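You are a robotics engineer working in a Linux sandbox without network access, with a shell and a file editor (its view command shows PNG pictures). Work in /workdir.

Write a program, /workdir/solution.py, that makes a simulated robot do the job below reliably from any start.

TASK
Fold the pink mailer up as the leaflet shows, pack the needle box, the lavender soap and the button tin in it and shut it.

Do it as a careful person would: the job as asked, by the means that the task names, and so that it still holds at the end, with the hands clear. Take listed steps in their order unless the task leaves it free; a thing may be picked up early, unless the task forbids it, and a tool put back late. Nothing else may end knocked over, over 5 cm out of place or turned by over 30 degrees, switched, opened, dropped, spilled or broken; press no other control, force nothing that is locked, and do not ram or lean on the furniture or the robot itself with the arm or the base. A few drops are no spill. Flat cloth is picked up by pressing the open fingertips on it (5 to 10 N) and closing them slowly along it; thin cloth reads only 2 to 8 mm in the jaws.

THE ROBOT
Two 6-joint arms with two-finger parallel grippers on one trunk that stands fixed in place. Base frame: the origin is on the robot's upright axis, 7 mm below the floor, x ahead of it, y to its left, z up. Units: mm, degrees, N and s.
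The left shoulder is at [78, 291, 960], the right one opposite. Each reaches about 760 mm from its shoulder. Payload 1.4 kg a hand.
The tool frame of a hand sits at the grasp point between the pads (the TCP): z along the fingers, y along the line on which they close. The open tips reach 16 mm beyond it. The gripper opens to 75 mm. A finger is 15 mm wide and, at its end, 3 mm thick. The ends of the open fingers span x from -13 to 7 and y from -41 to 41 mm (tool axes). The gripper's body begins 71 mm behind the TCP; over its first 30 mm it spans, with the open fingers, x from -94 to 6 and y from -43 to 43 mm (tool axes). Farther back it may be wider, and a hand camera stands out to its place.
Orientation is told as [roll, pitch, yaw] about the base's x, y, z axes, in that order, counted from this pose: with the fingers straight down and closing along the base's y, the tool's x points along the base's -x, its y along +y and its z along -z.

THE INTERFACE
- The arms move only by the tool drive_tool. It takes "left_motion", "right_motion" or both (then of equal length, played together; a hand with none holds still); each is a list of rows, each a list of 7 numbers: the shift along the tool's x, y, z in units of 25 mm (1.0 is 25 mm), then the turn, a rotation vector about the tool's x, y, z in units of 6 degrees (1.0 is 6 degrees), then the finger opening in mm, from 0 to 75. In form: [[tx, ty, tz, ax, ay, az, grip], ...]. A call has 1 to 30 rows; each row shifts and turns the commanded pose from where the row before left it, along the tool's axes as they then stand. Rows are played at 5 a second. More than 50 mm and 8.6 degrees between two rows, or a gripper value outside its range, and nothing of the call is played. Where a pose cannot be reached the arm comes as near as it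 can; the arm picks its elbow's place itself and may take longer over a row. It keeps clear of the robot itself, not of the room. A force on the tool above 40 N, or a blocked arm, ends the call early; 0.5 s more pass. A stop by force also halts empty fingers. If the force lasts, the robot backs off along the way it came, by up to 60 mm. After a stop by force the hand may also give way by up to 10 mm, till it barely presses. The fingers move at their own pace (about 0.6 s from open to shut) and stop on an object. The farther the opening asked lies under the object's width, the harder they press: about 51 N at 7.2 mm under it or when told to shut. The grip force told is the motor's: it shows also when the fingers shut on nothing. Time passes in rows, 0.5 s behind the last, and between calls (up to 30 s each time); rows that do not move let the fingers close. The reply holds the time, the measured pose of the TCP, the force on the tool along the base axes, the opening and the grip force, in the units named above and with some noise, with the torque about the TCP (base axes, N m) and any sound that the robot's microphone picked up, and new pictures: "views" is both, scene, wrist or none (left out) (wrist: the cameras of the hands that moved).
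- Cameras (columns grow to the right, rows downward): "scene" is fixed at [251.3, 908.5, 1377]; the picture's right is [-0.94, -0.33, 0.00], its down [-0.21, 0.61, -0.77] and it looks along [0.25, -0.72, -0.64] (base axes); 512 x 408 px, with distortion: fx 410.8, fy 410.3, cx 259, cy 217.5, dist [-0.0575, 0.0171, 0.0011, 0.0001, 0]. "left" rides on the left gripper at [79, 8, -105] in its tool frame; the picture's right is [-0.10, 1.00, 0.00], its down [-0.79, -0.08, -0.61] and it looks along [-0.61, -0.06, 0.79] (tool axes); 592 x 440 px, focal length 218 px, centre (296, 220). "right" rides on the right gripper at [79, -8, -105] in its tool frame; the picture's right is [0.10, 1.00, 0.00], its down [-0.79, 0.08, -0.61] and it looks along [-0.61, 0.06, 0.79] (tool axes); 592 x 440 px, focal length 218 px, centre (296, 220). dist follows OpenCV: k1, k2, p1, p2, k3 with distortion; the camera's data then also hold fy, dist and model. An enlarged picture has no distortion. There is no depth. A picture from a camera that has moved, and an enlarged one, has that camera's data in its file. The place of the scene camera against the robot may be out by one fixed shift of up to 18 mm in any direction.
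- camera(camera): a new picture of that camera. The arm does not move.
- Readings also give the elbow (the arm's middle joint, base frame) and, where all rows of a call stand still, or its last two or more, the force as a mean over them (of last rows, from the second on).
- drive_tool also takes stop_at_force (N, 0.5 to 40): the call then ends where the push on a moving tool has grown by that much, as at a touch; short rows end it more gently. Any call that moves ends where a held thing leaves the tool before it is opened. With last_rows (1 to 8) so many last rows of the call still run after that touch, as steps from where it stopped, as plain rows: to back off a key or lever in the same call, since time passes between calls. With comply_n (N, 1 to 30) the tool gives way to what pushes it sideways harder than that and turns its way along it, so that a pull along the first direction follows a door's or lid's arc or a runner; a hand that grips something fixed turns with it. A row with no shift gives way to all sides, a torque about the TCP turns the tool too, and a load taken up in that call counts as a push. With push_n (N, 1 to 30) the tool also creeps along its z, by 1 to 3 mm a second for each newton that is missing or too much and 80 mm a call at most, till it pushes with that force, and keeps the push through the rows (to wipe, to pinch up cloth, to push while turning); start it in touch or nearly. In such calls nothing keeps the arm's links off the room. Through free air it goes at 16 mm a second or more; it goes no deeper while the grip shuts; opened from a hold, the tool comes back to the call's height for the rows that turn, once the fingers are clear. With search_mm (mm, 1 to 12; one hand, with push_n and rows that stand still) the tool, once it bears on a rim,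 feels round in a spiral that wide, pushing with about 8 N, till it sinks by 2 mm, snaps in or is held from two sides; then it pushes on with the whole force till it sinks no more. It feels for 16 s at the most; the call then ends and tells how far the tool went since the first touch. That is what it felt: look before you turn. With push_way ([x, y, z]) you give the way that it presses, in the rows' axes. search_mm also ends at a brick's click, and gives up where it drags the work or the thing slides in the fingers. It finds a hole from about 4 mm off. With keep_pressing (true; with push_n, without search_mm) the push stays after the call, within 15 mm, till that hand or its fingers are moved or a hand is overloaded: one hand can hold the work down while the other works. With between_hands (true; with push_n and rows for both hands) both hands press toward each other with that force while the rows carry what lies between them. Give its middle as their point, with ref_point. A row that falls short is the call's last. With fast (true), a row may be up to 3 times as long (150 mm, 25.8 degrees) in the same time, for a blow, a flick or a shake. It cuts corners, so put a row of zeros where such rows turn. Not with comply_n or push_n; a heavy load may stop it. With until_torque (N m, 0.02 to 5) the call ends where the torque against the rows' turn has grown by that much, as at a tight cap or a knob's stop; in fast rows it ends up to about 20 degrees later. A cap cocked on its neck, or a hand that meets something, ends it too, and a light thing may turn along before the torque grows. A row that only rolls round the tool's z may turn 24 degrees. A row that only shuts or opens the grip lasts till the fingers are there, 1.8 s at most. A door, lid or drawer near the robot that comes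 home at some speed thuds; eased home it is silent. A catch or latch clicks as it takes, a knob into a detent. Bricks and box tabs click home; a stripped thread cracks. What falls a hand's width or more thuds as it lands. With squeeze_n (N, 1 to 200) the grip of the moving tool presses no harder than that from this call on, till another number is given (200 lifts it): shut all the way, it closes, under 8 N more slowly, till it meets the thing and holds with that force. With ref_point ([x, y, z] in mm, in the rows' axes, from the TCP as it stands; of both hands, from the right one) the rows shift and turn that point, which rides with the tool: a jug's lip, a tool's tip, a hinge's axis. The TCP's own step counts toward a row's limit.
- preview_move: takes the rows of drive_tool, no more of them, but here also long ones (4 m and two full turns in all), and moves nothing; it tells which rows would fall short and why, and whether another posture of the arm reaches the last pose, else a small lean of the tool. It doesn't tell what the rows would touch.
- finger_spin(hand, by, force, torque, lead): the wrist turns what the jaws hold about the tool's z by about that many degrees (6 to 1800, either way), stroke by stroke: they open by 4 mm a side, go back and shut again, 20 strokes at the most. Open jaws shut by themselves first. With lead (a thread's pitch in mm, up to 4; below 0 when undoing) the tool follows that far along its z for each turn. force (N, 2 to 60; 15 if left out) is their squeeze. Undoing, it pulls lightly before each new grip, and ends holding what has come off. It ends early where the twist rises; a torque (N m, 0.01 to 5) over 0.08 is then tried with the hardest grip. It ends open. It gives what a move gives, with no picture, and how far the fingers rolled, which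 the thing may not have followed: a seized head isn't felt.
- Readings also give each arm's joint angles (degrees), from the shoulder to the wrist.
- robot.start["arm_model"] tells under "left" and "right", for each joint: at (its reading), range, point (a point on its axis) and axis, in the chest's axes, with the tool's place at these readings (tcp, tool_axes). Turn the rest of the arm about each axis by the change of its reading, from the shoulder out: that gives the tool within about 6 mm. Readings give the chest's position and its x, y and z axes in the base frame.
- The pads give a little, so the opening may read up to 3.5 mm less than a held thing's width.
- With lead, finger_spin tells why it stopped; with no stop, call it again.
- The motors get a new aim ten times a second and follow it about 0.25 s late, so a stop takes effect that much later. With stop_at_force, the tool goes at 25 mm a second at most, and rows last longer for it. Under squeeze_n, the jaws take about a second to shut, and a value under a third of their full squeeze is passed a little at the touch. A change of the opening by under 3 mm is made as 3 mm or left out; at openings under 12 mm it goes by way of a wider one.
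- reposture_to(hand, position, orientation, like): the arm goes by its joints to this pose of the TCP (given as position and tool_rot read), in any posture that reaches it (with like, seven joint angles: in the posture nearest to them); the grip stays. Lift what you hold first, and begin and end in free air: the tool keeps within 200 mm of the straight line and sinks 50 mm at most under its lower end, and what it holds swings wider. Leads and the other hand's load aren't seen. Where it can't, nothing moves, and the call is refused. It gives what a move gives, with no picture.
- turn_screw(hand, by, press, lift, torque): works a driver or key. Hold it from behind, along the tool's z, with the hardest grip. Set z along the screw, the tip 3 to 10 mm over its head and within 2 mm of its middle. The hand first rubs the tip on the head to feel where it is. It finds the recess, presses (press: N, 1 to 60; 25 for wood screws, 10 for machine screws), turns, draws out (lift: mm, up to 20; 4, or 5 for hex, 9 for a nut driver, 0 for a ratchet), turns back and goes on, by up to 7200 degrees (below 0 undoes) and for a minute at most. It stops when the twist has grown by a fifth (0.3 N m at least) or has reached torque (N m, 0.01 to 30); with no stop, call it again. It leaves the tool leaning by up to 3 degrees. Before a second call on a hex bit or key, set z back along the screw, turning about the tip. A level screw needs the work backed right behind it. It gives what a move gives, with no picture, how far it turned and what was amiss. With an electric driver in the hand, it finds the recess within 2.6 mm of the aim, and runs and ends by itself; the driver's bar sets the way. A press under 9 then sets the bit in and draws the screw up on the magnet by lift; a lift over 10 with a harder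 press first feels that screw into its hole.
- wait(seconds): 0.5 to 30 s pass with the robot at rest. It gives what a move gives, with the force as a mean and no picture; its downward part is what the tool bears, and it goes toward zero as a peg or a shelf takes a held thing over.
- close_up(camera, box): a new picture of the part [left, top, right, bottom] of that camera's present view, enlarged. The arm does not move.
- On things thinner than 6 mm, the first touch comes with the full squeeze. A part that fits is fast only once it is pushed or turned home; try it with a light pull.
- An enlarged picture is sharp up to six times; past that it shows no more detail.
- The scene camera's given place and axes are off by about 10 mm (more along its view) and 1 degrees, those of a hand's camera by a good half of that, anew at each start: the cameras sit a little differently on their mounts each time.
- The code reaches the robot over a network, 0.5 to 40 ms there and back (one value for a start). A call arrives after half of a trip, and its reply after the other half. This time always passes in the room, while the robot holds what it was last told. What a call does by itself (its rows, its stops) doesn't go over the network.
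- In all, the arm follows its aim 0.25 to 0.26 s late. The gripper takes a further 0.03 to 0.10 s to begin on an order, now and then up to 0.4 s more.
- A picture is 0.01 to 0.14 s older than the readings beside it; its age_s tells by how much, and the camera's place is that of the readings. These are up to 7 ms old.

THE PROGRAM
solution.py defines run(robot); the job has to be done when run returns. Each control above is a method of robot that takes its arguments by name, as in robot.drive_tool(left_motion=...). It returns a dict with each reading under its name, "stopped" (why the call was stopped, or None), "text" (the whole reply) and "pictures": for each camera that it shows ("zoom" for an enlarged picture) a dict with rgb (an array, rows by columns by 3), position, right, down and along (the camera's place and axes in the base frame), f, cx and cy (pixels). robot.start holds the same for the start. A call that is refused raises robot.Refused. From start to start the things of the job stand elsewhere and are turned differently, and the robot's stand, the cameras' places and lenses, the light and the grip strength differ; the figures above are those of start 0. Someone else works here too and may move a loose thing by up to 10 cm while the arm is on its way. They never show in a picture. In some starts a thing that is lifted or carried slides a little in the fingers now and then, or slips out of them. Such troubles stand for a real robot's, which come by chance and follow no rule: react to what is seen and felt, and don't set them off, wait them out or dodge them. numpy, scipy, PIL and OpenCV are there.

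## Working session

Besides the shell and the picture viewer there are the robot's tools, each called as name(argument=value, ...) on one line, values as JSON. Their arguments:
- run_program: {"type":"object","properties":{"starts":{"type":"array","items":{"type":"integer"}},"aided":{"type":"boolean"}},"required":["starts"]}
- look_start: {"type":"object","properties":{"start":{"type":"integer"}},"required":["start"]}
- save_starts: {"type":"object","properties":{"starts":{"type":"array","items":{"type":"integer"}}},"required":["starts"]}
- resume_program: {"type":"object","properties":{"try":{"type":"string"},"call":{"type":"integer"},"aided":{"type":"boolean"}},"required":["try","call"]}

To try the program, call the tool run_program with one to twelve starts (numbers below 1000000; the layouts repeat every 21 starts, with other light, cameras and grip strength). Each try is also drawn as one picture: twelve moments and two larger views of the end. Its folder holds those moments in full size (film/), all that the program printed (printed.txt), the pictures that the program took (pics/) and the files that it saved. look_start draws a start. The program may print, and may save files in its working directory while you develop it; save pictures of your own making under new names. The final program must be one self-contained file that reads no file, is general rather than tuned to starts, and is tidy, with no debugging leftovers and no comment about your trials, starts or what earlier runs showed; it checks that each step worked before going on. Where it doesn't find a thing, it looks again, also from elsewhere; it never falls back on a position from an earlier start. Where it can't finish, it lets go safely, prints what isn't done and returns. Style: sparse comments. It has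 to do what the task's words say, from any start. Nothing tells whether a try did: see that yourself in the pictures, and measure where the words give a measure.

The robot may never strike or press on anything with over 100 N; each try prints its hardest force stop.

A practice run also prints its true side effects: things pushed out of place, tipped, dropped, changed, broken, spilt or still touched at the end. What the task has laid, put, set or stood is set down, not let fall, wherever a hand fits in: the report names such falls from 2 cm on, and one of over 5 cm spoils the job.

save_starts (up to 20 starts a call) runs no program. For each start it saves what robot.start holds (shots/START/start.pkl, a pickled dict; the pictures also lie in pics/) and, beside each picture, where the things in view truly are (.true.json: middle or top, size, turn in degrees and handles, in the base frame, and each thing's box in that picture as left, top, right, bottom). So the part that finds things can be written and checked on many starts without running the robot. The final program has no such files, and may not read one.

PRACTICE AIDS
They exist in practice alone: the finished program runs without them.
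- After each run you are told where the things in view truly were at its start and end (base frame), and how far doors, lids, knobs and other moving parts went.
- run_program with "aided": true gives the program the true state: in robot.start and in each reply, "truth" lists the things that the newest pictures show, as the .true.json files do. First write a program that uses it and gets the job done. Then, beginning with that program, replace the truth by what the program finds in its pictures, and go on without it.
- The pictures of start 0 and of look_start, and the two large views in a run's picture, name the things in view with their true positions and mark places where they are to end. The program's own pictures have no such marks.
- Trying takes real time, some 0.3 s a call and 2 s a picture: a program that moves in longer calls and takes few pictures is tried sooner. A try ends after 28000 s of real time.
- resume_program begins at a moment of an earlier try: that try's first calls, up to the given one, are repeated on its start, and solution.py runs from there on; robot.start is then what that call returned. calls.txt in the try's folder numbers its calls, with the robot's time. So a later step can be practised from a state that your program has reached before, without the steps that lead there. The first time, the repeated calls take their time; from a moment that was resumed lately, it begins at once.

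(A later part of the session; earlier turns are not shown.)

```bash
cd /workdir && cat runs/087_start8/log.txt | tail -30; cat exp/sim.py exp/lays.py exp/off.py | head -120
```

```text
plan 13 right       [-95.  -18.2  43.6] z [ 0.   0.1 -1. ] x [-0.  -1.  -0.1] [-28.  33. 103.  40.   3. -33.] 24
      [202.6  15.   65.6] z [-0.7  0.5 -0.5] x [-0.4 -0.9 -0.3] [ -6.  31. 133. -23.  55.  27.] 70
      [127.6  15.   73.6] z [-0.7  0.5 -0.5] x [-0.4 -0.9 -0.3] [  7.  30. 138. -37.  45.  42.] 70
      [101.5  19.   73.9] z [-0.6  0.5 -0.6] x [-0.4 -0.9 -0.3] [ 16.  24. 133. -23.  31.  37.] 67
      [79.5 23.  68.9] z [-0.5  0.6 -0.7] x [-0.3 -0.8 -0.5] [ 25.  22. 132. -21.  14.  38.] 56
      [82.2 25.  55.2] z [-0.1  0.6 -0.8] x [-0.1 -0.8 -0.6] [ 36.  26. 118.   3. -13.  30.] 41
      [85.1 25.  39.2] z [-0.1  0.6 -0.8] x [-0.1 -0.8 -0.6] [ 35.  28. 120.  -2. -11.  30.] 34
      [84.8 25.  28. ] z [-0.2  0.6 -0.8] x [-0.2 -0.8 -0.5] [ 31.  28. 126. -13.  -2.  32.] 34
      [95.  25.9 12.4] z [ 0.   0.6 -0.8] x [ 0.  -0.8 -0.6] [ 38.  33. 121.  -7. -20.  27.] 0
349 .hold l -93,-16,40 e 2,2,-3 F 0,0,12 w2.5 [413, 12, 747] y-89 front=92 fe-=87 be-=80 fe+=88 be+=81 o+=43 t+=3 i+=31
351 .hook r 83,31,60 e 1,6,5 F 2,-3,4 w40.6 [421, 19, 747] y-83 back=70 fe-=93 fe+=90 be+=91 o+=90 t+=15 i+=106
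354 .back l -101,2,35 e -6,-16,-9 F 1,1,8 w2.6 [415, 18, 747] y-80 back=91 fe-=82 be-=83 be+=89 o+=86 t+=12 i+=118
   ## 12 heard: click, click
   ## STOP 12 stopped in row 3 (right hand): the held thing left the tool; the commanded pose is now the measured one
358 .palm r 98,24,13 e 3,-2,1 F 3,1,16 w11.9 [416, 19, 751] y-82 t2 fe-=84 be-=85 o+=90 t+=82 i+=98
== 368 [423, 15, 747] y-80 front=88 lid=-40 fe-=82
DONE
# kinematic walk through the job from a saved state (no physics)
exec(open('/workdir/exp/tv.py').read().split("if __name__")[0])
DRY=True
class Fake:
    class Refused(Exception): pass
    def __init__(s):
        s.start=pickle.load(open('/workdir/shots/19/start.pkl','rb'));s.r=dict(s.start);s.t=0;s.P={}
    def drive_tool(s,**k):
        for h in s.P:
            for row in k.get(h+'_motion',[]):
                p,R=s.P[h];s.P[h]=[p+R@np.array(row[:3])*25,R@turn(np.array(row[3:6])*6)];s.r[h+'_width']=row[6]
            s.r[h+'_position']=s.P[h][0];s.r[h+'_tool_rot']=Rotation.from_matrix(s.P[h][1]@DOWN).as_euler('xyz',degrees=True)
        s.t+=.5+.2*len(k.get('left_motion') or k.get('right_motion'));s.r['t']=s.t
        return dict(s.r)
Rig.view=lambda *a,**k:None
locate=lambda *a:True
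def adopt(rig):
    for a in rig.arms: rig.robot.robot.P[a.side]=[a.command[0]-a.command[1]@TIP,a.command[1]]
def fake_job(path):
    H=resume(Fake(),path);adopt(H.rig);return H
STEPS=[('start_lid',),('start_front',),('fold_front',),('raise_back',),('fold_back',),*[('fold_ear',w,s) for s in(1,-1) for w in('front','back')],('start_side',1),('start_side',-1),
  *[(n,s) for s in(1,-1) for n in('raise_side','roll_side')],('pack',0),('pack',1),('pack',2),('fold_tuck',),*[(n,s) for s in(1,-1) for n in('start_wing','fold_wing')],('raise_lid',),('tuck_in',),('press_lid',)]
def why(H,strokes,holds=()):
    for i,pts in enumerate(strokes):
        for arm in H.rig.arms: print('  ',i,arm.side,[round(min(H.planner.stroke(arm,pts[:k+1])[0],99)) for k in range(len(pts))],[round(min(H.planner.stroke(arm,[p])[0],99)) for p in pts])
    for arm in H.rig.arms: print('   holds',arm.side,[round(min(H.planner.stroke(arm,[p])[0],99)) for p in holds])
_prep=Hands.prepare
def _prepare(H,recipe,*a):
    H.recipe=recipe;return _prep(H,recipe,*a)
Hands.prepare=_prepare
def options(H,pts,arm,every=1):
    for p in pts:
        ax=p['options'][::every];at=p['at'](ax) if callable(p['at']) else np.tile(p['at'],(len(ax),1));q,sl=arm.joints_for(at,ax);g=p.get('grip',0)
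        lack=H.planner.crowding(arm,q,g,[p['shape']],[],p.get('touch',()));w=p['wish'](ax)
        print(''.join(' ' if c>25 else 'x' if s<3.5 else '#' if l>9 else str(int(max(l,0))) for s,l,c in zip(sl,lack,w)))
exec(open('/workdir/exp/feas.py').read())
def layout(n):
    f=Fake();f.start=pickle.load(open(f'/workdir/shots/{n}/start.pkl','rb'));rig=Rig(Spy(f));T=truth_of(n);P=f.start['pictures']
    V=[View(P['scene'],rig)]+[View(P[a.side],rig,a) for a in rig.arms];t=T['pink mailer'];m=Mailer([*t['centre'],(t['yaw']-90)%360-270,0]+[0]*16);th=things_to_pack();tb=Table(V,m,th)
    k=next(x for x in th if x.name in T);i=th.index(k);by=T[k.name]['yaw']-(4,-5,0)[i];c=vec(*T[k.name]['centre'])-heading(by+90)*(0,95,-95)[i]
    for x,o,w in zip(th,(0,95,-95),(4,-5,0)): x.middle=c+heading(by+90)*o;x.yaw=by+w
    g=table_grid(c[2],4);tb.low=box_distance(g,c,vec(65,145,9),turn(Z*by));tb.tall=4*ndimage.distance_transform_edt(~((tb.tall<=0)&(g[...,0]>650)&(g[...,0]+g[...,1]*.6>620)&(g[...,1]<560)&(tb.low>80)))
    for a in rig.arms: a.aim=a.command=chain(a.side,PARKED[a.side])[:2];a.q=PARKED[a.side]
    adopt(rig);return Job(rig,m,tb)
exec(open('/tmp/l.py').read())
import glob,json
class _R: pass
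def offline(run,state='cal',start='*'):
    d=sorted(glob.glob(f'/workdir/runs/{run:03d}_start{start}'))[0]
    r=_R();r.start=pickle.load(open('/workdir/shots/0/start.pkl','rb'));rig=Rig(r)
    return rig,load_state(rig,f'{d}/{state}.state'),d
def truth_of(n):
    T={}
    for f in glob.glob(f'/workdir/shots/{n}/pics/*.true.json'):
        t=json.load(open(f));T.update({x['name']:x for x in (t if isinstance(t,list) else t['things'])})
    return T
def grid(ims,cols,name='/workdir/v/a.png',scale=1):
    h=max(i.shape[0] for i in ims);w=max(i.shape[1] for i in ims);o=np.zeros((h*((len(ims)+cols-1)//cols),w*cols,3),np.uint8)
    for k,i in enumerate(ims): o[k//cols*h:k//cols*h+i.shape[0],k%cols*w:k%cols*w+i.shape[1]]=i if i.ndim==3 else i[...,None]
    cv2.imwrite(name,cv2.resize(o,None,fx=scale,fy=scale,interpolation=cv2.INTER_AREA))
def pic_views(d,rig,cam):
    out=[]
    for f in sorted(glob.glob(f'{d}/pics/*_{cam}.png')):
        p=json.load(open(f[:-4]+'.json'));p['rgb']=cv2.imread(f)[...,::-1].copy();out.append(View(p,rig,getattr(rig,cam,None)));out[-1].name=os.path.basename(f)
    return out
```

```bash
cd /workdir && python3 - <<'E'
exec(open('exp/ed.py').read())
between('src/70_job.py',"        for grip in (0, 13, 0, 16, 0, 13):","        self.rig.move(arm, dict(grip=24, rows=8))",
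"""        for grip in 13, 16, 13:
            self.rig.move(arm, dict(push=-24 * Z, spot=PALM_EDGE, grip=0, rows=3), dict(rows=4), squeeze_n=30)
            self.rig.move(arm, dict(grip=grip, rows=7))
            self.note(arm, f'.g{grip}')  # DEBUG
            if self.rig.clicks >= clicks + 2:
                break
""")
E
cat > exp/e42.py <<'E'
def loud(name):
    f=getattr(Job,name)
    def g(H,*a):
        Hands.quiet=0
        try: f(H,*a)
        finally: Hands.quiet=1
    g.__name__=name;setattr(Job,name,g)
@logged
def run(robot):
    for n in 'roll_side','tuck_in': loud(n)
    H=fresh(robot);H.work()
E
./build.sh exp/e42.py && OMP_NUM_THREADS=1 python3 exp/walk.py 0 1; ./build.sh exp/e42.py
```

```text
0 1257s cpu 47 shifts 7 tuck_in=37
1 1260s cpu 49 shifts 6 fold_earf1=28 START_SIDE-:THE RIGHT HAND DOES NOT REACH [381. 189. 769.]
```

run_program(starts=[0,2,4,5,8,16], aided=true)

```text
start 0: the program ran to its end; ended at 1268 s after 475 calls; force stops 0; side effects: none; picture: runs/088_start0/film.png
truly, at the start (base frame, mm): pink mailer middle [424.0, 273.0, 748.0], turned -23.0 degrees; needle box middle [448.0, -164.0, 763.0], turned -107.0 degrees; pink mailer inside top [425.0, 276.0, 750.0], turned -23.0 degrees; lavender soap middle [536.0, -198.0, 763.0], turned -116.0 degrees; button tin middle [359.0, -130.0, 763.0], turned -111.0 degrees; pink mailer left front ear middle [278.0, 235.0, 748.0], turned to -0.0 degrees (shut 90.0, open 0.0); pink mailer front wall middle [388.0, 187.0, 748.0], turned to 0.0 degrees (shut 90.0, open 0.0); pink mailer left outer wall middle [299.0, 325.0, 748.0], turned to -0.0 degrees (shut 90.0, open 0.0); pink mailer left wall top middle [263.0, 341.0, 748.0], turned to 0.0 degrees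 (shut 90.0, open 0.0); pink mailer left inner wall middle [227.0, 356.0, 748.0], turned to 0.0 degrees (shut 90.0, open 0.0); pink mailer right front ear middle [499.0, 142.0, 748.0], turned to -0.0 degrees (shut 90.0, open 0.0); pink mailer left back ear middle [349.0, 404.0, 748.0], turned to 0.0 degrees (shut 90.0, open 0.0); pink mailer back wall middle [460.0, 359.0, 748.0], turned to -0.0 degrees (shut 90.0, open 0.0); pink mailer right outer wall middle [548.0, 220.0, 748.0], turned to -0.0 degrees (shut 90.0, open 0.0); pink mailer right wall top middle [585.0, 205.0, 748.0], turned to 0.0 degrees (shut 90.0, open 0.0); narrow cream board middle [448.0, -164.0, 751.0], turned -111.0 degrees
truly, at the end (base frame, mm): pink mailer middle [393.0, 230.0, 748.0], turned -96.0 degrees; needle box middle [448.0, -164.0, 763.0], turned -107.0 degrees; pink mailer inside top [397.0, 229.0, 750.0], turned -96.0 degrees; lavender soap middle [536.0, -198.0, 763.0], turned -116.0 degrees; button tin middle [359.0, -130.0, 763.0], turned -111.0 degrees; pink mailer right inner wall middle [383.0, 123.0, 824.0], turned to 74.1 degrees (shut 90.0, open 0.0); pink mailer right wall top middle [379.0, 89.0, 811.0], turned to 35.8 degrees (shut 90.0, open 0.0); pink mailer left front ear middle [366.0, 331.0, 786.0], turned to 81.1 degrees (shut 90.0, open 0.0); pink mailer front wall middle [332.0, 235.0, 784.0], turned to 82.9 degrees (shut 90.0, open 0.0); pink mailer right lid wing middle [504.0, 104.0, 849.0], turned to 1.0 degrees (shut 90.0, open 0.0); pink mailer left back ear middle [445.0, 324.0, 789.0], turned to 81.6 degrees (shut 90.0, open 0.0); pink mailer right outer wall middle [381.0, 110.0, 778.0], turned to 53.8 degrees (shut 90.0, open 0.0); pink mailer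 right front ear middle [348.0, 137.0, 786.0], turned to 87.3 degrees (shut 90.0, open 0.0); pink mailer right back ear middle [427.0, 137.0, 789.0], turned to 103.7 degrees (shut 90.0, open 0.0); pink mailer lid middle [516.0, 218.0, 849.0], turned to -39.0 degrees (shut 90.0, open 0.0); pink mailer left lid wing middle [526.0, 331.0, 849.0], turned to 0.5 degrees (shut 90.0, open 0.0)
truly, parts that move: pink mailer left front ear turns from 90 (shut) to 0 (open) degrees: -0 at the start, -28.1 to 144.3 on the way, 81.1 at the end; pink mailer front wall turns from 90 (shut) to 0 (open) degrees: 0 at the start, 0 to 147.5 on the way, 82.9 at the end; pink mailer left outer wall turns from 90 (shut) to 0 (open) degrees: -0 at the start, -0 to 0.7 on the way, 0 at the end; pink mailer left wall top turns from 90 (shut) to 0 (open) degrees: 0 at the start, -0.6 to 0.7 on the way, 0.6 at the end; pink mailer left inner wall turns from 90 (shut) to 0 (open) degrees: 0 at the start, -0.5 to 0.5 on the way, 0.5 at the end; pink mailer right front ear turns from 90 (shut) to 0 (open) degrees: -0 at the start, -28.1 to 151.6 on the way, 87.3 at the end; pink mailer left back ear turns from 90 (shut) to 0 (open) degrees: 0 at the start, -27.3 to 145.6 on the way, 81.6 at the end; pink mailer back wall turns from 90 (shut) to 0 (open) degrees: -0 at the start, -0.5 to 146.7 on the way, 73.1 at the end
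== 475 [393, 230, 748] y-96 front=83 lid=-39 be-=82 fe+=87 be+=104 o+=54 t+=36 i+=74
GAVE UP roll_side keeps failing

start 2: the program ran to its end; ended at 1353 s after 470 calls; force stops 0; side effects: none; picture: runs/088_start2/film.png
truly, at the start (base frame, mm): pink mailer middle [360.0, 378.0, 735.0], turned -66.0 degrees; needle box middle [606.0, 18.0, 750.0], turned -10.0 degrees; pink mailer inside top [364.0, 379.0, 737.0], turned -66.0 degrees; lavender soap middle [628.0, 111.0, 750.0], turned -19.0 degrees; button tin middle [583.0, -74.0, 750.0], turned -14.0 degrees; pink mailer front wall middle [276.0, 340.0, 735.0], turned to 0.0 degrees (shut 90.0, open 0.0); pink mailer back wall middle [445.0, 416.0, 735.0], turned to -0.0 degrees (shut 90.0, open 0.0); pink mailer right outer wall middle [416.0, 255.0, 735.0], turned to -0.0 degrees (shut 90.0, open 0.0); pink mailer left outer wall middle [304.0, 501.0, 735.0], turned to -0.0 degrees (shut 90.0, open 0.0); pink mailer right front ear middle [326.0, 231.0, 735.0], turned to -0.0 degrees (shut 90.0, open 0.0); pink mailer right back ear middle [493.0, 306.0, 735.0], turned to 0.0 degrees (shut 90.0, open 0.0); pink mailer left front ear middle [227.0, 450.0, 735.0], turned to -0.0 degrees (shut 90.0, open 0.0); pink mailer left back ear middle [394.0, 525.0, 735.0], turned to 0.0 degrees (shut 90.0, open 0.0); pink mailer right wall top middle [432.0, 219.0, 735.0], turned to 0.0 degrees (shut 90.0, open 0.0); pink mailer left wall top middle [288.0, 537.0, 735.0], turned to 0.0 degrees (shut 90.0, open 0.0); pink mailer lid middle [528.0, 454.0, 735.0], turned to -0.0 degrees (shut 90.0, open 0.0)
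truly, at the end (base frame, mm): pink mailer middle [330.0, 198.0, 735.0], turned -40.0 degrees; needle box middle [606.0, 18.0, 750.0], turned -10.0 degrees; pink mailer inside top [332.0, 201.0, 737.0], turned -40.0 degrees; lavender soap middle [628.0, 111.0, 750.0], turned -19.0 degrees; button tin middle [583.0, -74.0, 750.0], turned -14.0 degrees; pink mailer right front ear middle [377.0, 71.0, 770.0], turned to -25.4 degrees (shut 90.0, open 0.0); pink mailer front wall middle [294.0, 155.0, 771.0], turned to 90.7 degrees (shut 90.0, open 0.0); pink mailer right outer wall middle [433.0, 111.0, 735.0], turned to 0.0 degrees (shut 90.0, open 0.0); pink mailer left back ear middle [297.0, 345.0, 735.0], turned to 0.2 degrees (shut 90.0, open 0.0); pink mailer back wall middle [390.0, 269.0, 735.0], turned to -0.0 degrees (shut 90.0, open 0.0); pink mailer left lid wing middle [360.0, 411.0, 742.0], turned to -0.2 degrees (shut 90.0, open 0.0); pink mailer right wall top middle [464.0, 85.0, 735.0], turned to -0.0 degrees (shut 90.0, open 0.0); pink mailer lid middle [448.0, 338.0, 743.0], turned to 7.8 degrees (shut 90.0, open 0.0); pink mailer left front ear middle [197.0, 222.0, 770.0], turned to -25.4 degrees (shut 90.0, open 0.0); pink mailer left outer wall middle [226.0, 284.0, 735.0], turned to 0.1 degrees (shut 90.0, open 0.0); pink mailer right back ear middle [481.0, 190.0, 735.0], turned to 0.1 degrees (shut 90.0, open 0.0)
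truly, parts that move: pink mailer front wall turns from 90 (shut) to 0 (open) degrees: 0 at the start, 0 to 154 on the way, 90.7 at the end; pink mailer back wall turns from 90 (shut) to 0 (open) degrees: -0 at the start, -1.3 to 13.4 on the way, -0 at the end; pink mailer right outer wall turns from 90 (shut) to 0 (open) degrees: -0 at the start, -0 to 0.1 on the way, 0 at the end; pink mailer left outer wall turns from 90 (shut) to 0 (open) degrees: -0 at the start, -6.5 to 0.3 on the way, 0.1 at the end; pink mailer right front ear turns from 90 (shut) to 0 (open) degrees: -0 at the start, -54.2 to -0 on the way, -25.4 at the end; pink mailer right back ear turns from 90 (shut) to 0 (open) degrees: 0 at the start, 0 to 0.1 on the way, 0.1 at the end; pink mailer left front ear turns from 90 (shut) to 0 (open) degrees: -0 at the start, -54.2 to -0 on the way, -25.4 at the end; pink mailer left back ear turns from 90 (shut) to 0 (open) degrees: 0 at the start, 0 to 0.2 on the way, 0.2 at the end
plan 3 left == 470 lid=8
GAVE UP start_lid keeps failing

start 4: the program ran to its end; ended at 1117 s after 426 calls; force stops 0; side effects: none; picture: runs/088_start4/film.png
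truly, at the start (base frame, mm): pink mailer middle [402.0, 229.0, 751.0], turned -148.0 degrees; needle box middle [359.0, -264.0, 765.0], turned 16.0 degrees; pink mailer inside top [404.0, 225.0, 752.0], turned -148.0 degrees; lavender soap middle [338.0, -171.0, 766.0], turned 7.0 degrees; button tin middle [379.0, -357.0, 766.0], turned 12.0 degrees; pink mailer right back ear middle [347.0, 88.0, 751.0], turned to 0.0 degrees (shut 90.0, open 0.0); pink mailer right outer wall middle [287.0, 158.0, 751.0], turned to -0.0 degrees (shut 90.0, open 0.0); pink mailer right wall top middle [253.0, 137.0, 751.0], turned to 0.0 degrees (shut 90.0, open 0.0); pink mailer right inner wall middle [219.0, 117.0, 751.0], turned to 0.0 degrees (shut 90.0, open 0.0); pink mailer right lid wing middle [401.0, 12.0, 751.0], turned to 0.0 degrees (shut 90.0, open 0.0); pink mailer back wall middle [450.0, 149.0, 751.0], turned to -0.0 degrees (shut 90.0, open 0.0); pink mailer right front ear middle [251.0, 244.0, 751.0], turned to -0.0 degrees (shut 90.0, open 0.0); narrow cream board middle [359.0, -264.0, 753.0], turned 12.0 degrees; pink mailer lid middle [498.0, 72.0, 751.0], turned to -0.0 degrees (shut 90.0, open 0.0); pink mailer front wall middle [353.0, 308.0, 751.0], turned to 0.0 degrees (shut 90.0, open 0.0); pink mailer tuck flap middle [544.0, -3.0, 751.0], turned to -0.0 degrees (shut 90.0, open 0.0)
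truly, at the end (base frame, mm): pink mailer middle [394.0, 143.0, 751.0], turned -115.0 degrees; needle box middle [359.0, -264.0, 765.0], turned 16.0 degrees; pink mailer inside top [397.0, 141.0, 752.0], turned -115.0 degrees; lavender soap middle [338.0, -171.0, 766.0], turned 7.0 degrees; button tin middle [379.0, -357.0, 766.0], turned 12.0 degrees; pink mailer right lid wing middle [458.0, -14.0, 851.0], turned to 1.2 degrees (shut 90.0, open 0.0); pink mailer front wall middle [339.0, 169.0, 787.0], turned to 83.7 degrees (shut 90.0, open 0.0); pink mailer right front ear middle [319.0, 69.0, 789.0], turned to 80.8 degrees (shut 90.0, open 0.0); pink mailer right back ear middle [391.0, 33.0, 792.0], turned to 77.4 degrees (shut 90.0, open 0.0); pink mailer right inner wall middle [305.0, -46.0, 770.0], turned to 31.3 degrees (shut 90.0, open 0.0); pink mailer lid middle [508.0, 89.0, 851.0], turned to -37.1 degrees (shut 90.0, open 0.0); pink mailer back wall middle [456.0, 114.0, 786.0], turned to 71.0 degrees (shut 90.0, open 0.0); pink mailer right wall top middle [319.0, -15.0, 751.0], turned to -0.2 degrees (shut 90.0, open 0.0); pink mailer left front ear middle [404.0, 247.0, 789.0], turned to 81.8 degrees (shut 90.0, open 0.0); pink mailer right outer wall middle [336.0, 21.0, 751.0], turned to 0.1 degrees (shut 90.0, open 0.0); pink mailer left back ear middle [476.0, 214.0, 792.0], turned to 80.6 degrees (shut 90.0, open 0.0)
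truly, parts that move: pink mailer right back ear turns from 90 (shut) to 0 (open) degrees: 0 at the start, -18.3 to 138.4 on the way, 77.4 at the end; pink mailer right outer wall turns from 90 (shut) to 0 (open) degrees: -0 at the start, -0 to 13.2 on the way, 0.1 at the end; pink mailer right wall top turns from 90 (shut) to 0 (open) degrees: 0 at the start, -0.3 to 12.2 on the way, -0.2 at the end; pink mailer right inner wall turns from 90 (shut) to 0 (open) degrees: 0 at the start, -0.1 to 62.2 on the way, 31.3 at the end; pink mailer right lid wing turns from 90 (shut) to 0 (open) degrees: 0 at the start, 0 to 14.2 on the way, 1.2 at the end; pink mailer back wall turns from 90 (shut) to 0 (open) degrees: -0 at the start, -1 to 143.4 on the way, 71 at the end; pink mailer right front ear turns from 90 (shut) to 0 (open) degrees: -0 at the start, -28 to 143.5 on the way, 80.8 at the end; pink mailer lid turns from 90 (shut) to 0 (open) degrees: -0 at the start, -73.4 to 49.3 on the way, -37.1 at the end
plan 2 right == 426 i+=31
GAVE UP raise_side keeps failing

start 5: the program ran to its end; ended at 1767 s after 730 calls; force stops 0; side effects: none; picture: runs/088_start5/film.png
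truly, at the start (base frame, mm): pink mailer middle [447.0, 288.0, 740.0], turned -128.0 degrees; needle box middle [536.0, -220.0, 754.0], turned -111.0 degrees; pink mailer inside top [450.0, 286.0, 741.0], turned -128.0 degrees; lavender soap middle [622.0, -261.0, 755.0], turned -120.0 degrees; button tin middle [450.0, -180.0, 755.0], turned -115.0 degrees; pink mailer right outer wall middle [364.0, 182.0, 740.0], turned to -0.0 degrees (shut 90.0, open 0.0); pink mailer right wall top middle [339.0, 151.0, 740.0], turned to 0.0 degrees (shut 90.0, open 0.0); pink mailer right front ear middle [301.0, 250.0, 740.0], turned to -0.0 degrees (shut 90.0, open 0.0); pink mailer right back ear middle [445.0, 137.0, 740.0], turned to 0.0 degrees (shut 90.0, open 0.0); pink mailer right inner wall middle [315.0, 120.0, 740.0], turned to 0.0 degrees (shut 90.0, open 0.0); pink mailer front wall middle [374.0, 345.0, 740.0], turned to 0.0 degrees (shut 90.0, open 0.0); pink mailer back wall middle [520.0, 231.0, 740.0], turned to -0.0 degrees (shut 90.0, open 0.0); pink mailer right lid wing middle [521.0, 85.0, 740.0], turned to 0.0 degrees (shut 90.0, open 0.0); pink mailer lid middle [592.0, 174.0, 740.0], turned to -0.0 degrees (shut 90.0, open 0.0); pink mailer left outer wall middle [531.0, 394.0, 740.0], turned to -0.0 degrees (shut 90.0, open 0.0); pink mailer left front ear middle [449.0, 439.0, 740.0], turned to -0.0 degrees (shut 90.0, open 0.0)
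truly, at the end (base frame, mm): pink mailer left wall top middle [394.0, 171.0, 813.0], turned to 93.0 degrees (shut 90.0, open 0.0); pink mailer right wall top middle [440.0, -13.0, 813.0], turned to 88.7 degrees (shut 90.0, open 0.0); pink mailer lid middle [417.0, 79.0, 811.0], turned to 91.0 degrees (shut 90.0, open 0.0); pink mailer left lid wing middle [399.0, 161.0, 784.0], turned to 96.7 degrees (shut 90.0, open 0.0); pink mailer left inner wall middle [395.0, 168.0, 777.0], turned to 86.4 degrees (shut 90.0, open 0.0); pink mailer left outer wall middle [393.0, 175.0, 777.0], turned to 89.6 degrees (shut 90.0, open 0.0); pink mailer right lid wing middle [439.0, -2.0, 784.0], turned to 96.3 degrees (shut 90.0, open 0.0); pink mailer right inner wall middle [439.0, -10.0, 777.0], turned to 90.8 degrees (shut 90.0, open 0.0); pink mailer right outer wall middle [441.0, -17.0, 777.0], turned to 89.6 degrees (shut 90.0, open 0.0); pink mailer front wall middle [362.0, 65.0, 776.0], turned to 89.4 degrees (shut 90.0, open 0.0); pink mailer tuck flap middle [365.0, 66.0, 776.0], turned to 88.7 degrees (shut 90.0, open 0.0); pink mailer back wall middle [471.0, 92.0, 776.0], turned to 91.0 degrees (shut 90.0, open 0.0); narrow cream board middle [539.0, -221.0, 742.0], turned -116.0 degrees
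truly, parts that move: pink mailer right outer wall turns from 90 (shut) to 0 (open) degrees: -0 at the start, -0 to 90.3 on the way, 89.6 at the end; pink mailer right wall top turns from 90 (shut) to 0 (open) degrees: 0 at the start, 0 to 92.4 on the way, 88.7 at the end; pink mailer right front ear turns from 90 (shut) to 0 (open) degrees: -0 at the start, -35.4 to 145.1 on the way, 89.5 at the end; pink mailer right back ear turns from 90 (shut) to 0 (open) degrees: 0 at the start, -17.6 to 143 on the way, 90 at the end; pink mailer right inner wall turns from 90 (shut) to 0 (open) degrees: 0 at the start, 0 to 122 on the way, 90.8 at the end; pink mailer front wall turns from 90 (shut) to 0 (open) degrees: 0 at the start, 0 to 149.3 on the way, 89.4 at the end; pink mailer back wall turns from 90 (shut) to 0 (open) degrees: -0 at the start, -0.5 to 143.2 on the way, 91 at the end; pink mailer right lid wing turns from 90 (shut) to 0 (open) degrees: 0 at the start, -0.6 to 172 on the way, 96.3 at the end
== 730 
DONE

start 8: the program ran to its end; ended at 1161 s after 440 calls; force stops 0; side effects: none; picture: runs/088_start8/film.png
truly, at the start (base frame, mm): pink mailer middle [448.0, 91.0, 747.0], turned -105.0 degrees; needle box middle [539.0, -342.0, 761.0], turned 143.0 degrees; pink mailer inside top [452.0, 90.0, 748.0], turned -105.0 degrees; lavender soap middle [477.0, -414.0, 762.0], turned 134.0 degrees; button tin middle [601.0, -270.0, 762.0], turned 139.0 degrees; pink mailer front wall middle [359.0, 115.0, 747.0], turned to 0.0 degrees (shut 90.0, open 0.0); pink mailer right front ear middle [328.0, -1.0, 747.0], turned to -0.0 degrees (shut 90.0, open 0.0); pink mailer right outer wall middle [413.0, -40.0, 747.0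], turned to -0.0 degrees (shut 90.0, open 0.0); pink mailer left front ear middle [391.0, 231.0, 747.0], turned to -0.0 degrees (shut 90.0, open 0.0); pink mailer right wall top middle [403.0, -78.0, 747.0], turned to 0.0 degrees (shut 90.0, open 0.0); pink mailer left outer wall middle [483.0, 221.0, 747.0], turned to -0.0 degrees (shut 90.0, open 0.0); pink mailer right inner wall middle [392.0, -116.0, 747.0], turned to 0.0 degrees (shut 90.0, open 0.0); pink mailer back wall middle [538.0, 66.0, 747.0], turned to -0.0 degrees (shut 90.0, open 0.0); pink mailer right back ear middle [505.0, -49.0, 747.0], turned to 0.0 degrees (shut 90.0, open 0.0); pink mailer left wall top middle [494.0, 260.0, 747.0], turned to 0.0 degrees (shut 90.0, open 0.0); pink mailer left back ear middle [568.0, 183.0, 747.0], turned to 0.0 degrees (shut 90.0, open 0.0)
truly, at the end (base frame, mm): pink mailer middle [398.0, 150.0, 747.0], turned -125.0 degrees; needle box middle [539.0, -342.0, 761.0], turned 143.0 degrees; pink mailer inside top [401.0, 147.0, 748.0], turned -125.0 degrees; lavender soap middle [477.0, -414.0, 762.0], turned 134.0 degrees; button tin middle [601.0, -270.0, 762.0], turned 139.0 degrees; pink mailer right lid wing middle [431.0, -13.0, 852.0], turned to 1.4 degrees (shut 90.0, open 0.0); pink mailer tuck flap middle [553.0, 40.0, 907.0], turned to -1.2 degrees (shut 90.0, open 0.0); pink mailer lid middle [497.0, 79.0, 852.0], turned to -31.3 degrees (shut 90.0, open 0.0); pink mailer left front ear middle [425.0, 257.0, 786.0], turned to 71.4 degrees (shut 90.0, open 0.0); pink mailer left lid wing middle [563.0, 173.0, 851.0], turned to -0.0 degrees (shut 90.0, open 0.0); pink mailer right back ear middle [377.0, 43.0, 788.0], turned to 80.3 degrees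 (shut 90.0, open 0.0); pink mailer front wall middle [346.0, 186.0, 783.0], turned to 78.9 degrees (shut 90.0, open 0.0); pink mailer left back ear middle [524.0, 208.0, 780.0], turned to -4.3 degrees (shut 90.0, open 0.0); pink mailer back wall middle [454.0, 110.0, 782.0], turned to 71.3 degrees (shut 90.0, open 0.0); pink mailer left outer wall middle [476.0, 260.0, 747.0], turned to 0.1 degrees (shut 90.0, open 0.0); pink mailer left wall top middle [499.0, 293.0, 747.0], turned to -0.0 degrees (shut 90.0, open 0.0)
truly, parts that move: pink mailer front wall turns from 90 (shut) to 0 (open) degrees: 0 at the start, 0 to 154.1 on the way, 78.9 at the end; pink mailer right front ear turns from 90 (shut) to 0 (open) degrees: -0 at the start, -53.7 to 145.3 on the way, 81.6 at the end; pink mailer right outer wall turns from 90 (shut) to 0 (open) degrees: -0 at the start, -0.2 to 11.6 on the way, 0 at the end; pink mailer left front ear turns from 90 (shut) to 0 (open) degrees: -0 at the start, -53.7 to 144.7 on the way, 71.4 at the end; pink mailer right wall top turns from 90 (shut) to 0 (open) degrees: 0 at the start, 0 to 0.3 on the way, 0.3 at the end; pink mailer left outer wall turns from 90 (shut) to 0 (open) degrees: -0 at the start, -0 to 1.3 on the way, 0.1 at the end; pink mailer right inner wall turns from 90 (shut) to 0 (open) degrees: 0 at the start, 0 to 0 on the way, 0 at the end; pink mailer back wall turns from 90 (shut) to 0 (open) degrees: -0 at the start, -0.5 to 143.3 on the way, 71.3 at the end
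plan 26 right == 440 back=71 lid=-31
GAVE UP fold_ear keeps failing

start 16: the program ran to its end; ended at 1163 s after 444 calls; force stops 0; side effects: none; picture: runs/088_start16/film.png
truly, at the start (base frame, mm): pink mailer middle [457.0, 249.0, 733.0], turned 156.0 degrees; needle box middle [520.0, -233.0, 747.0], turned 21.0 degrees; pink mailer inside top [455.0, 245.0, 734.0], turned 156.0 degrees; lavender soap middle [492.0, -142.0, 748.0], turned 12.0 degrees; button tin middle [547.0, -325.0, 748.0], turned 17.0 degrees; pink mailer back wall middle [419.0, 164.0, 733.0], turned to -0.0 degrees (shut 90.0, open 0.0); pink mailer right back ear middle [310.0, 215.0, 733.0], turned to 0.0 degrees (shut 90.0, open 0.0); pink mailer lid middle [381.0, 81.0, 733.0], turned to -0.0 degrees (shut 90.0, open 0.0); pink mailer right lid wing middle [277.0, 128.0, 733.0], turned to 0.0 degrees (shut 90.0, open 0.0); pink mailer right outer wall middle [334.0, 304.0, 733.0], turned to -0.0 degrees (shut 90.0, open 0.0); pink mailer tuck flap middle [346.0, 1.0, 733.0], turned to -0.0 degrees (shut 90.0, open 0.0); pink mailer left back ear middle [529.0, 116.0, 733.0], turned to 0.0 degrees (shut 90.0, open 0.0); pink mailer left lid wing middle [486.0, 34.0, 733.0], turned to 0.0 degrees (shut 90.0, open 0.0); pink mailer right wall top middle [297.0, 320.0, 733.0], turned to 0.0 degrees (shut 90.0, open 0.0); pink mailer right inner wall middle [262.0, 337.0, 733.0], turned to 0.0 degrees (shut 90.0, open 0.0); pink mailer front wall middle [495.0, 334.0, 733.0], turned to 0.0 degrees (shut 90.0, open 0.0)
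truly, at the end (base frame, mm): pink mailer middle [387.0, 68.0, 733.0], turned -99.0 degrees; needle box middle [520.0, -232.0, 747.0], turned 20.0 degrees; pink mailer inside top [391.0, 68.0, 735.0], turned -99.0 degrees; lavender soap middle [494.0, -141.0, 748.0], turned 11.0 degrees; button tin middle [547.0, -324.0, 748.0], turned 16.0 degrees; pink mailer left front ear middle [360.0, 178.0, 774.0], turned to 67.8 degrees (shut 90.0, open 0.0); pink mailer right back ear middle [426.0, -38.0, 776.0], turned to 81.0 degrees (shut 90.0, open 0.0); pink mailer lid middle [534.0, 45.0, 813.0], turned to -36.0 degrees (shut 90.0, open 0.0); pink mailer right lid wing middle [515.0, -68.0, 813.0], turned to 1.2 degrees (shut 90.0, open 0.0); pink mailer back wall middle [463.0, 56.0, 764.0], turned to 56.0 degrees (shut 90.0, open 0.0); pink mailer right front ear middle [330.0, -23.0, 774.0], turned to 81.2 degrees (shut 90.0, open 0.0); pink mailer left lid wing middle [551.0, 158.0, 813.0], turned to 1.0 degrees (shut 90.0, open 0.0); pink mailer left back ear middle [484.0, 174.0, 761.0], turned to -9.9 degrees (shut 90.0, open 0.0); pink mailer left outer wall middle [407.0, 202.0, 734.0], turned to 0.0 degrees (shut 90.0, open 0.0); pink mailer front wall middle [321.0, 78.0, 768.0], turned to 74.0 degrees (shut 90.0, open 0.0); pink mailer left wall top middle [414.0, 241.0, 734.0], turned to 0.1 degrees (shut 90.0, open 0.0)
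truly, parts that move: pink mailer back wall turns from 90 (shut) to 0 (open) degrees: -0 at the start, -1.2 to 147.5 on the way, 56 at the end; pink mailer right back ear turns from 90 (shut) to 0 (open) degrees: 0 at the start, -28.2 to 144.9 on the way, 81 at the end; pink mailer lid turns from 90 (shut) to 0 (open) degrees: -0 at the start, -78.4 to 58.8 on the way, -36 at the end; pink mailer right lid wing turns from 90 (shut) to 0 (open) degrees: 0 at the start, -1.7 to 5.8 on the way, 1.2 at the end; pink mailer right outer wall turns from 90 (shut) to 0 (open) degrees: -0 at the start, -0 to 9.7 on the way, 0.3 at the end; pink mailer tuck flap turns from 90 (shut) to 0 (open) degrees: -0 at the start, -14.9 to 8.3 on the way, -1.1 at the end; pink mailer left back ear turns from 90 (shut) to 0 (open) degrees: 0 at the start, -28.2 to 0.1 on the way, -9.9 at the end; pink mailer left lid wing turns from 90 (shut) to 0 (open) degrees: 0 at the start, 0 to 5.1 on the way, 1 at the end
plan 13 left == 444 [387, 68, 733] y-99 back=56 be-=-10
GAVE UP fold_ear keeps failing
```

```bash
cd /workdir && ./lg.sh 088 5; ./lg.sh 088 0
```

```text
--- runs/088_start5
 calibrate 0.60 0.91|bias [-4.4 -1.6 -1.2] -0.2 [442.6 286.4 738.8] y-128.2 things [2.7 1.3 1.1] 1 [5.1 2.8 -0 ] -1 [0.7 1.8 1.1] -35|B [395 170 -145] 16 1|S [392 189 -150] 18 l|== 43 [384, 210] y-145 |plan 16 r calibrate 0.74 0.87|bias [-8.8 2.5 0.7] 1.5 [375.2 212.5 740.7] y-143.5 things [-5.8 -2.4 0.7] 0 [-5.5 -2 -0.4] -1 [-5.7 -1.8 0.6] -37
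>> start_lid plan 16 r == 106 lid=12
>> start_front plan 1 r == 124 [386, 213] y-144 front=18 lid=15
>> fold_front plan 10 l == 145 [388, 211] y-144 front=84 fe-=-15 fe+=-15
>> raise_back plan 2 r == 162 [387, 214] y-148 back=29 lid=20
>> fold_back B [395 65 -115] 17 1|S [395 65 -115] 1 l|== 172 [404, 64] y-116 back=27|plan 21 r == 194 front=72 back=71 lid=-33 be-=-4 be+=-4
>> fold_ear front 1 plan 22 r == 213 [403, 65] y-117 front=84 fe+=54
>> fold_ear front 1 plan 11 r == 232 fe+=82
>> fold_ear back 1 plan 22 r == 250 lid=-36 be+=53
>> fold_ear back 1 B [365 5 -105] 11 3|S [365 5 -105] 1 l|== 261 [374, 1] y-106 |plan 9 r == 280 [375, 1] y-106 be+=80
>> fold_ear front -1 plan 11 l == 301 fe-=81
>> fold_ear back -1 plan 10 l == 323 fe-=75 be-=80
>> start_side 1 plan 9 r == 338 i+=31
>> raise_side 1 plan 2 r == 354 o+=37 t+=3 i+=40
>> roll_side 1 plan 21 r 361 .hook r 82,21,57 e 0,-4,2 F 2,-1,2 w40.5 [383, -3] y-110 front=91 back=67 fe-=86 fe+=90 be+=90 o+=90 t+=14 i+=108|364 .back l -98,-4,33 e -3,-22,-10 F 1,-1,8 w3.0 [383, -2] y-99 front=84 fe-=80 be-=82 o+=85 t+=9 i+=116|## 366 heard: click, click|367 .palm r 98,21,13 e 3,-5,0 F 3,-0,14 w11.2 [384, -4] y-100 t1 back=88 o+=90 t+=80 i+=100|370 .g13 r 99,23,12 e 4,-3,-1 F -0,0,21 w13.2 [385, -4] y-101 t1 t+=91 i+=90|== 378 [387, -5] y-101 front=88
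>> start_side -1 plan 9 l == 392 [387, -6] y-101 be-=80 i-=22
>> raise_side -1 plan 3 l == 410 t-=4 i-=28
>> roll_side -1 plan 18 l 414 .hook l -85,22,55 e -3,-3,-0 F -2,-4,2 w41.2 fe-=89 be-=89 o-=86 t-=25 i-=111|416 .palm l -92,20,17 e 3,-6,5 F -5,-2,18 w17.8 o-=90 t-=69 i-=107|## 418 heard: click, click|419 .g13 l -94,18,12 e 1,-7,-0 F 0,-2,27 w12.8 t-=92 i-=89|== 427 
>> pack needle box plan 1 r off [-2.5 3.4 -1 ] 0 put [-53.9 4.8 9 ] 0 0 == 460 
>> pack lavender soap plan 4 r off [2.1 4.3 -0.9] -1 put [52.4 3.1 10 ] 0 0 == 489 
>> pack button tin plan 21 r TROUBLE the button tin has been moved|== 507 
>> pack button tin B [395 20 -90] 8 1|S [395 20 -90] 1 l|== 521 [400, 11] y-92 |plan 8 r off [7.6 2.4 -0.1] 15 put [0 -1 10] 65 0 == 546 
>> fold_tuck B [425 35 -105] 14 1|S [425 35 -105] 1 l|TROUBLE row 1 (row 1: the arm would meet the other arm; short by 5.0 mm and 1.0 degrees)|== 563 [432, 30] y-106 
>> fold_tuck plan 14 r == 582 [433, 30] y-105 tuck=58 t-=93 i-=86
>> start_wing 1 plan 11 r == 601 [434, 31] y-105 front=90 back=90 lid=-33 w+=50
>> fold_wing 1 plan 16 r == 617 [439, 35] y-103 w+=97
>> start_wing -1 B [410 5 -75] 13 1|S [410 5 -75] 1 l|== 628 [418, 0] y-77 |plan 13 l == 648 [417, 2] y-76 w-=50
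>> fold_wing -1 B [410 80 -75] 27 7|S [410 80 -75] 1 l|== 659 [417, 76] y-76 |plan 27 l == 676 [415, 79] y-75 lid=-39 w-=97 t+=89
>> raise_lid plan 30 l plan 10 r == 696 lid=2
>> tuck_in plan 31 l 701 g1.00 l 1,41,213 e 1,0,3 F -6,-5,-2 w62.5 |703 g1.08 l -0,20,186 e -0,0,1 F 5,5,3 w68.5 lid=11 tuck=79|705 g0.96 l -1,17,165 e -1,0,-2 F 5,3,3 w71.8 lid=15 tuck=99|707 g1.07 l -1,14,150 e -1,-2,1 F 4,2,5 w71.8 lid=20 tuck=109|709 g1.32 l -2,-0,135 e -2,-7,2 F 5,-1,6 w50.0 lid=34 tuck=114|711 g1.53 l -2,-11,117 e -2,-9,-2 F 4,1,4 w51.5 lid=48|713 g1.82 l -2,-18,106 e -2,-10,-1 F 4,-1,5 w50.0 lid=58|715 g2.00 l -2,-20,93 e -2,-8,-3 F 4,-3,4 w50.2 back=88 lid=68|717 g1.96 l -3,-19,82 e -3,-3,-5 F 1,-4,3 w52.5 [417, 79] y-76 lid=74|719 g1.74 l -3,-26,87 e -3,4,-6 F -3,-1,3 w67.8 back=90 lid=69 tuck=104|722 g1.01 l -2,-33,82 e -2,6,0 F -4,-2,3 w75.0 lid=76 tuck=101|724 g0.98 l -1,-37,69 e -1,4,-1 F 0,1,4 w75.0 lid=91 tuck=89|== 730 |DONE|
--- runs/088_start0
 calibrate 0.60 0.90|bias [-0.2 1.7 -0.3] 0.5 [423.8 274.7 747.7] y-22.5 things [-6.1 -1.8 -0.6] -1 [-4.8 -2.6 0.6] 1 [-5.1 0 2 ] -70|B [395 110 -30] 12 1|S [384 115 -34] 9 l|== 41 [378, 122] y-31 |plan 12 l calibrate 0.64 0.86|bias [-3.9 5.5 0.6] 0.2 [374.1 127.5 748.6] y-30.8 things [-0.1 -1 -0.5] -0 [0.9 -0.7 0.1] 0 [0.4 0.4 1.2] 81
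>> start_lid plan 12 l == 105 lid=13
>> start_front plan 2 l == 123 [379, 121] y-31 front=18 lid=16
>> fold_front plan 5 r == 142 [380, 123] y-31 front=83 fe-=-11 fe+=-11
>> raise_back plan 3 l == 161 front=80 back=31 lid=19
>> fold_back B [380 140 -125] 13 1|S [395 230 -105] 1 l|== 171 [397, 220] y-105 front=78|plan 25 r == 191 front=72 back=73 lid=-35 be-=-10 be+=-10
>> fold_ear front 1 plan 28 r == 211 front=83 fe+=53
>> fold_ear front 1 plan 18 r == 233 fe+=82
>> fold_ear back 1 plan 25 r == 254 [398, 220] y-104 fe+=79 be+=54
>> fold_ear back 1 plan 20 l == 273 [398, 221] y-104 be+=81
>> fold_ear front -1 plan 11 l == 296 fe-=81
>> fold_ear back -1 plan 14 l == 320 [399, 221] y-105 lid=-37 fe-=78 be-=82
>> start_side 1 plan 11 r == 333 t+=2 i+=20
>> raise_side 1 plan 2 r == 349 front=80 fe+=82 o+=48 t+=4 i+=24
>> roll_side 1 plan 13 r 354 .hook r 79,26,57 e -3,1,2 F 6,0,1 w39.3 [403, 222] y-106 front=91 back=70 fe-=89 fe+=90 be+=91 o+=90 t+=22 i+=107|357 .back l -93,1,36 e 2,-17,-7 F -0,-0,11 w2.5 [395, 215] y-100 back=91 fe-=81 be-=86 be+=89 o+=86 t+=16 i+=118|## STOP 358 stopped in row 10 (right hand): the held thing l the tool|361 .palm r 101,19,17 e 6,-7,5 F -0,0,17 w10.1 [395, 215] y-101 o+=90 t+=65 i+=115|364 .g13 r 101,21,15 e 6,-5,3 F -1,-0,25 w13.7 [396, 216] y-101 t1 t+=70 i+=109|367 .g16 r 99,22,15 e 4,-4,3 F 1,-0,26 w16.5 [397, 217] y-101 t1 |370 .g13 r 101,22,15 e 6,-4,3 F -1,-0,26 w12.5 |== 380 [399, 221] y-104 front=84 back=73 be-=82 fe+=82 be+=81 o+=52 t+=38 i+=74
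>> roll_side 1 plan 12 r 385 .hook r 74,30,70 e -8,5,15 F 6,-2,6 w42.8 [407, 224] y-104 front=92 back=76 fe-=90 fe+=90 be+=134 o+=90 t+=23 i+=85|## STOP 386 stopped in row 3 (right hand): the held thing l the tool|390 .back l -101,19,48 e -6,1,5 F -2,2,16 w2.7 [399, 223] y-100 back=79 fe-=81 be-=87 fe+=107 be+=145 t+=37 i+=68|393 .palm r 74,33,68 e -21,7,55 F 8,-5,24 w37.6 [400, 223] y-100 back=83 fe+=151 be+=155 o+=94 t+=33 i+=72|396 .g13 r 79,32,59 e -16,6,47 F 11,-8,31 w35.9 [399, 223] y-100 be+=149 t+=23 i+=84|399 .g16 r 79,32,59 e -16,6,47 F 11,-8,30 w35.3 [400, 223] y-100 be+=144 t+=19 i+=88|402 .g13 r 79,33,59 e -16,7,47 F 10,-7,32 w35.0 [400, 224] y-100 back=81 fe+=149 be+=139 t+=17 i+=91|== 411 [396, 225] y-101 front=80 back=73 be-=82 fe+=91 be+=89 o+=50 t+=34 i+=74
>> roll_side 1 B None 6 29|plan 12 r 417 .hook r 75,32,70 e -7,7,15 F 6,-0,4 w43.3 [405, 228] y-101 front=92 back=75 fe-=90 be+=133 o+=90 t+=20 i+=88|## STOP 418 stopped in row 3 (right hand): the held thing l the tool|422 .back l -97,8,41 e -2,-10,-3 F -1,1,14 w2.5 [397, 223] y-97 back=88 fe-=81 be-=87 fe+=102 be+=172 o+=92 t+=38 i+=72|425 .palm r 79,34,65 e -16,8,53 F 5,-5,23 w38.4 back=86 fe+=114 i+=74|428 .g13 r 82,33,57 e -13,8,44 F 10,-8,31 w37.2 [398, 224] y-97 fe+=118 t+=34 i+=78|431 .g16 r 81,35,57 e -14,9,45 F 9,-6,31 w37.0 [400, 226] y-97 t+=31 i+=81|434 .g13 r 80,37,57 e -15,11,45 F 9,-6,31 w36.9 [402, 227] y-97 fe+=117 t+=29 i+=83|== 443 [394, 227] y-99 front=83 back=73 be-=82 fe+=87 be+=104 o+=54 t+=35 i+=74
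>> roll_side 1 B None 6 29|plan 12 r 449 .hook r 75,32,70 e -7,7,15 F 5,-1,5 w43.9 [402, 230] y-98 front=92 fe-=90 fe+=90 be+=153 o+=88 t+=22 i+=87|## STOP 450 stopped in row 1 (right hand): the held thing l the tool|454 .back l -99,16,46 e -4,-2,3 F -1,1,16 w2.7 [394, 226] y-95 fe-=81 be-=86 be+=172 o+=90 t+=32 i+=79|457 .palm r 78,34,65 e -17,8,52 F 8,-5,24 w39.3 back=86 fe+=115 o+=93|460 .g13 r 81,33,56 e -14,7,44 F 11,-7,32 w38.6 [395, 226] y-95 fe+=116 t+=30 i+=81|463 .g16 r 81,33,56 e -14,7,44 F 9,-8,31 w38.6 [395, 227] y-95 |466 .g13 r 80,34,56 e -15,8,44 F 8,-7,30 w38.4 [396, 228] y-95 t+=28 i+=83|== 475 [393, 230] y-96 front=83 lid=-39 be-=82 fe+=87 be+=104 o+=54 t+=36 i+=74|GAVE UP roll_side keeps failing|
```

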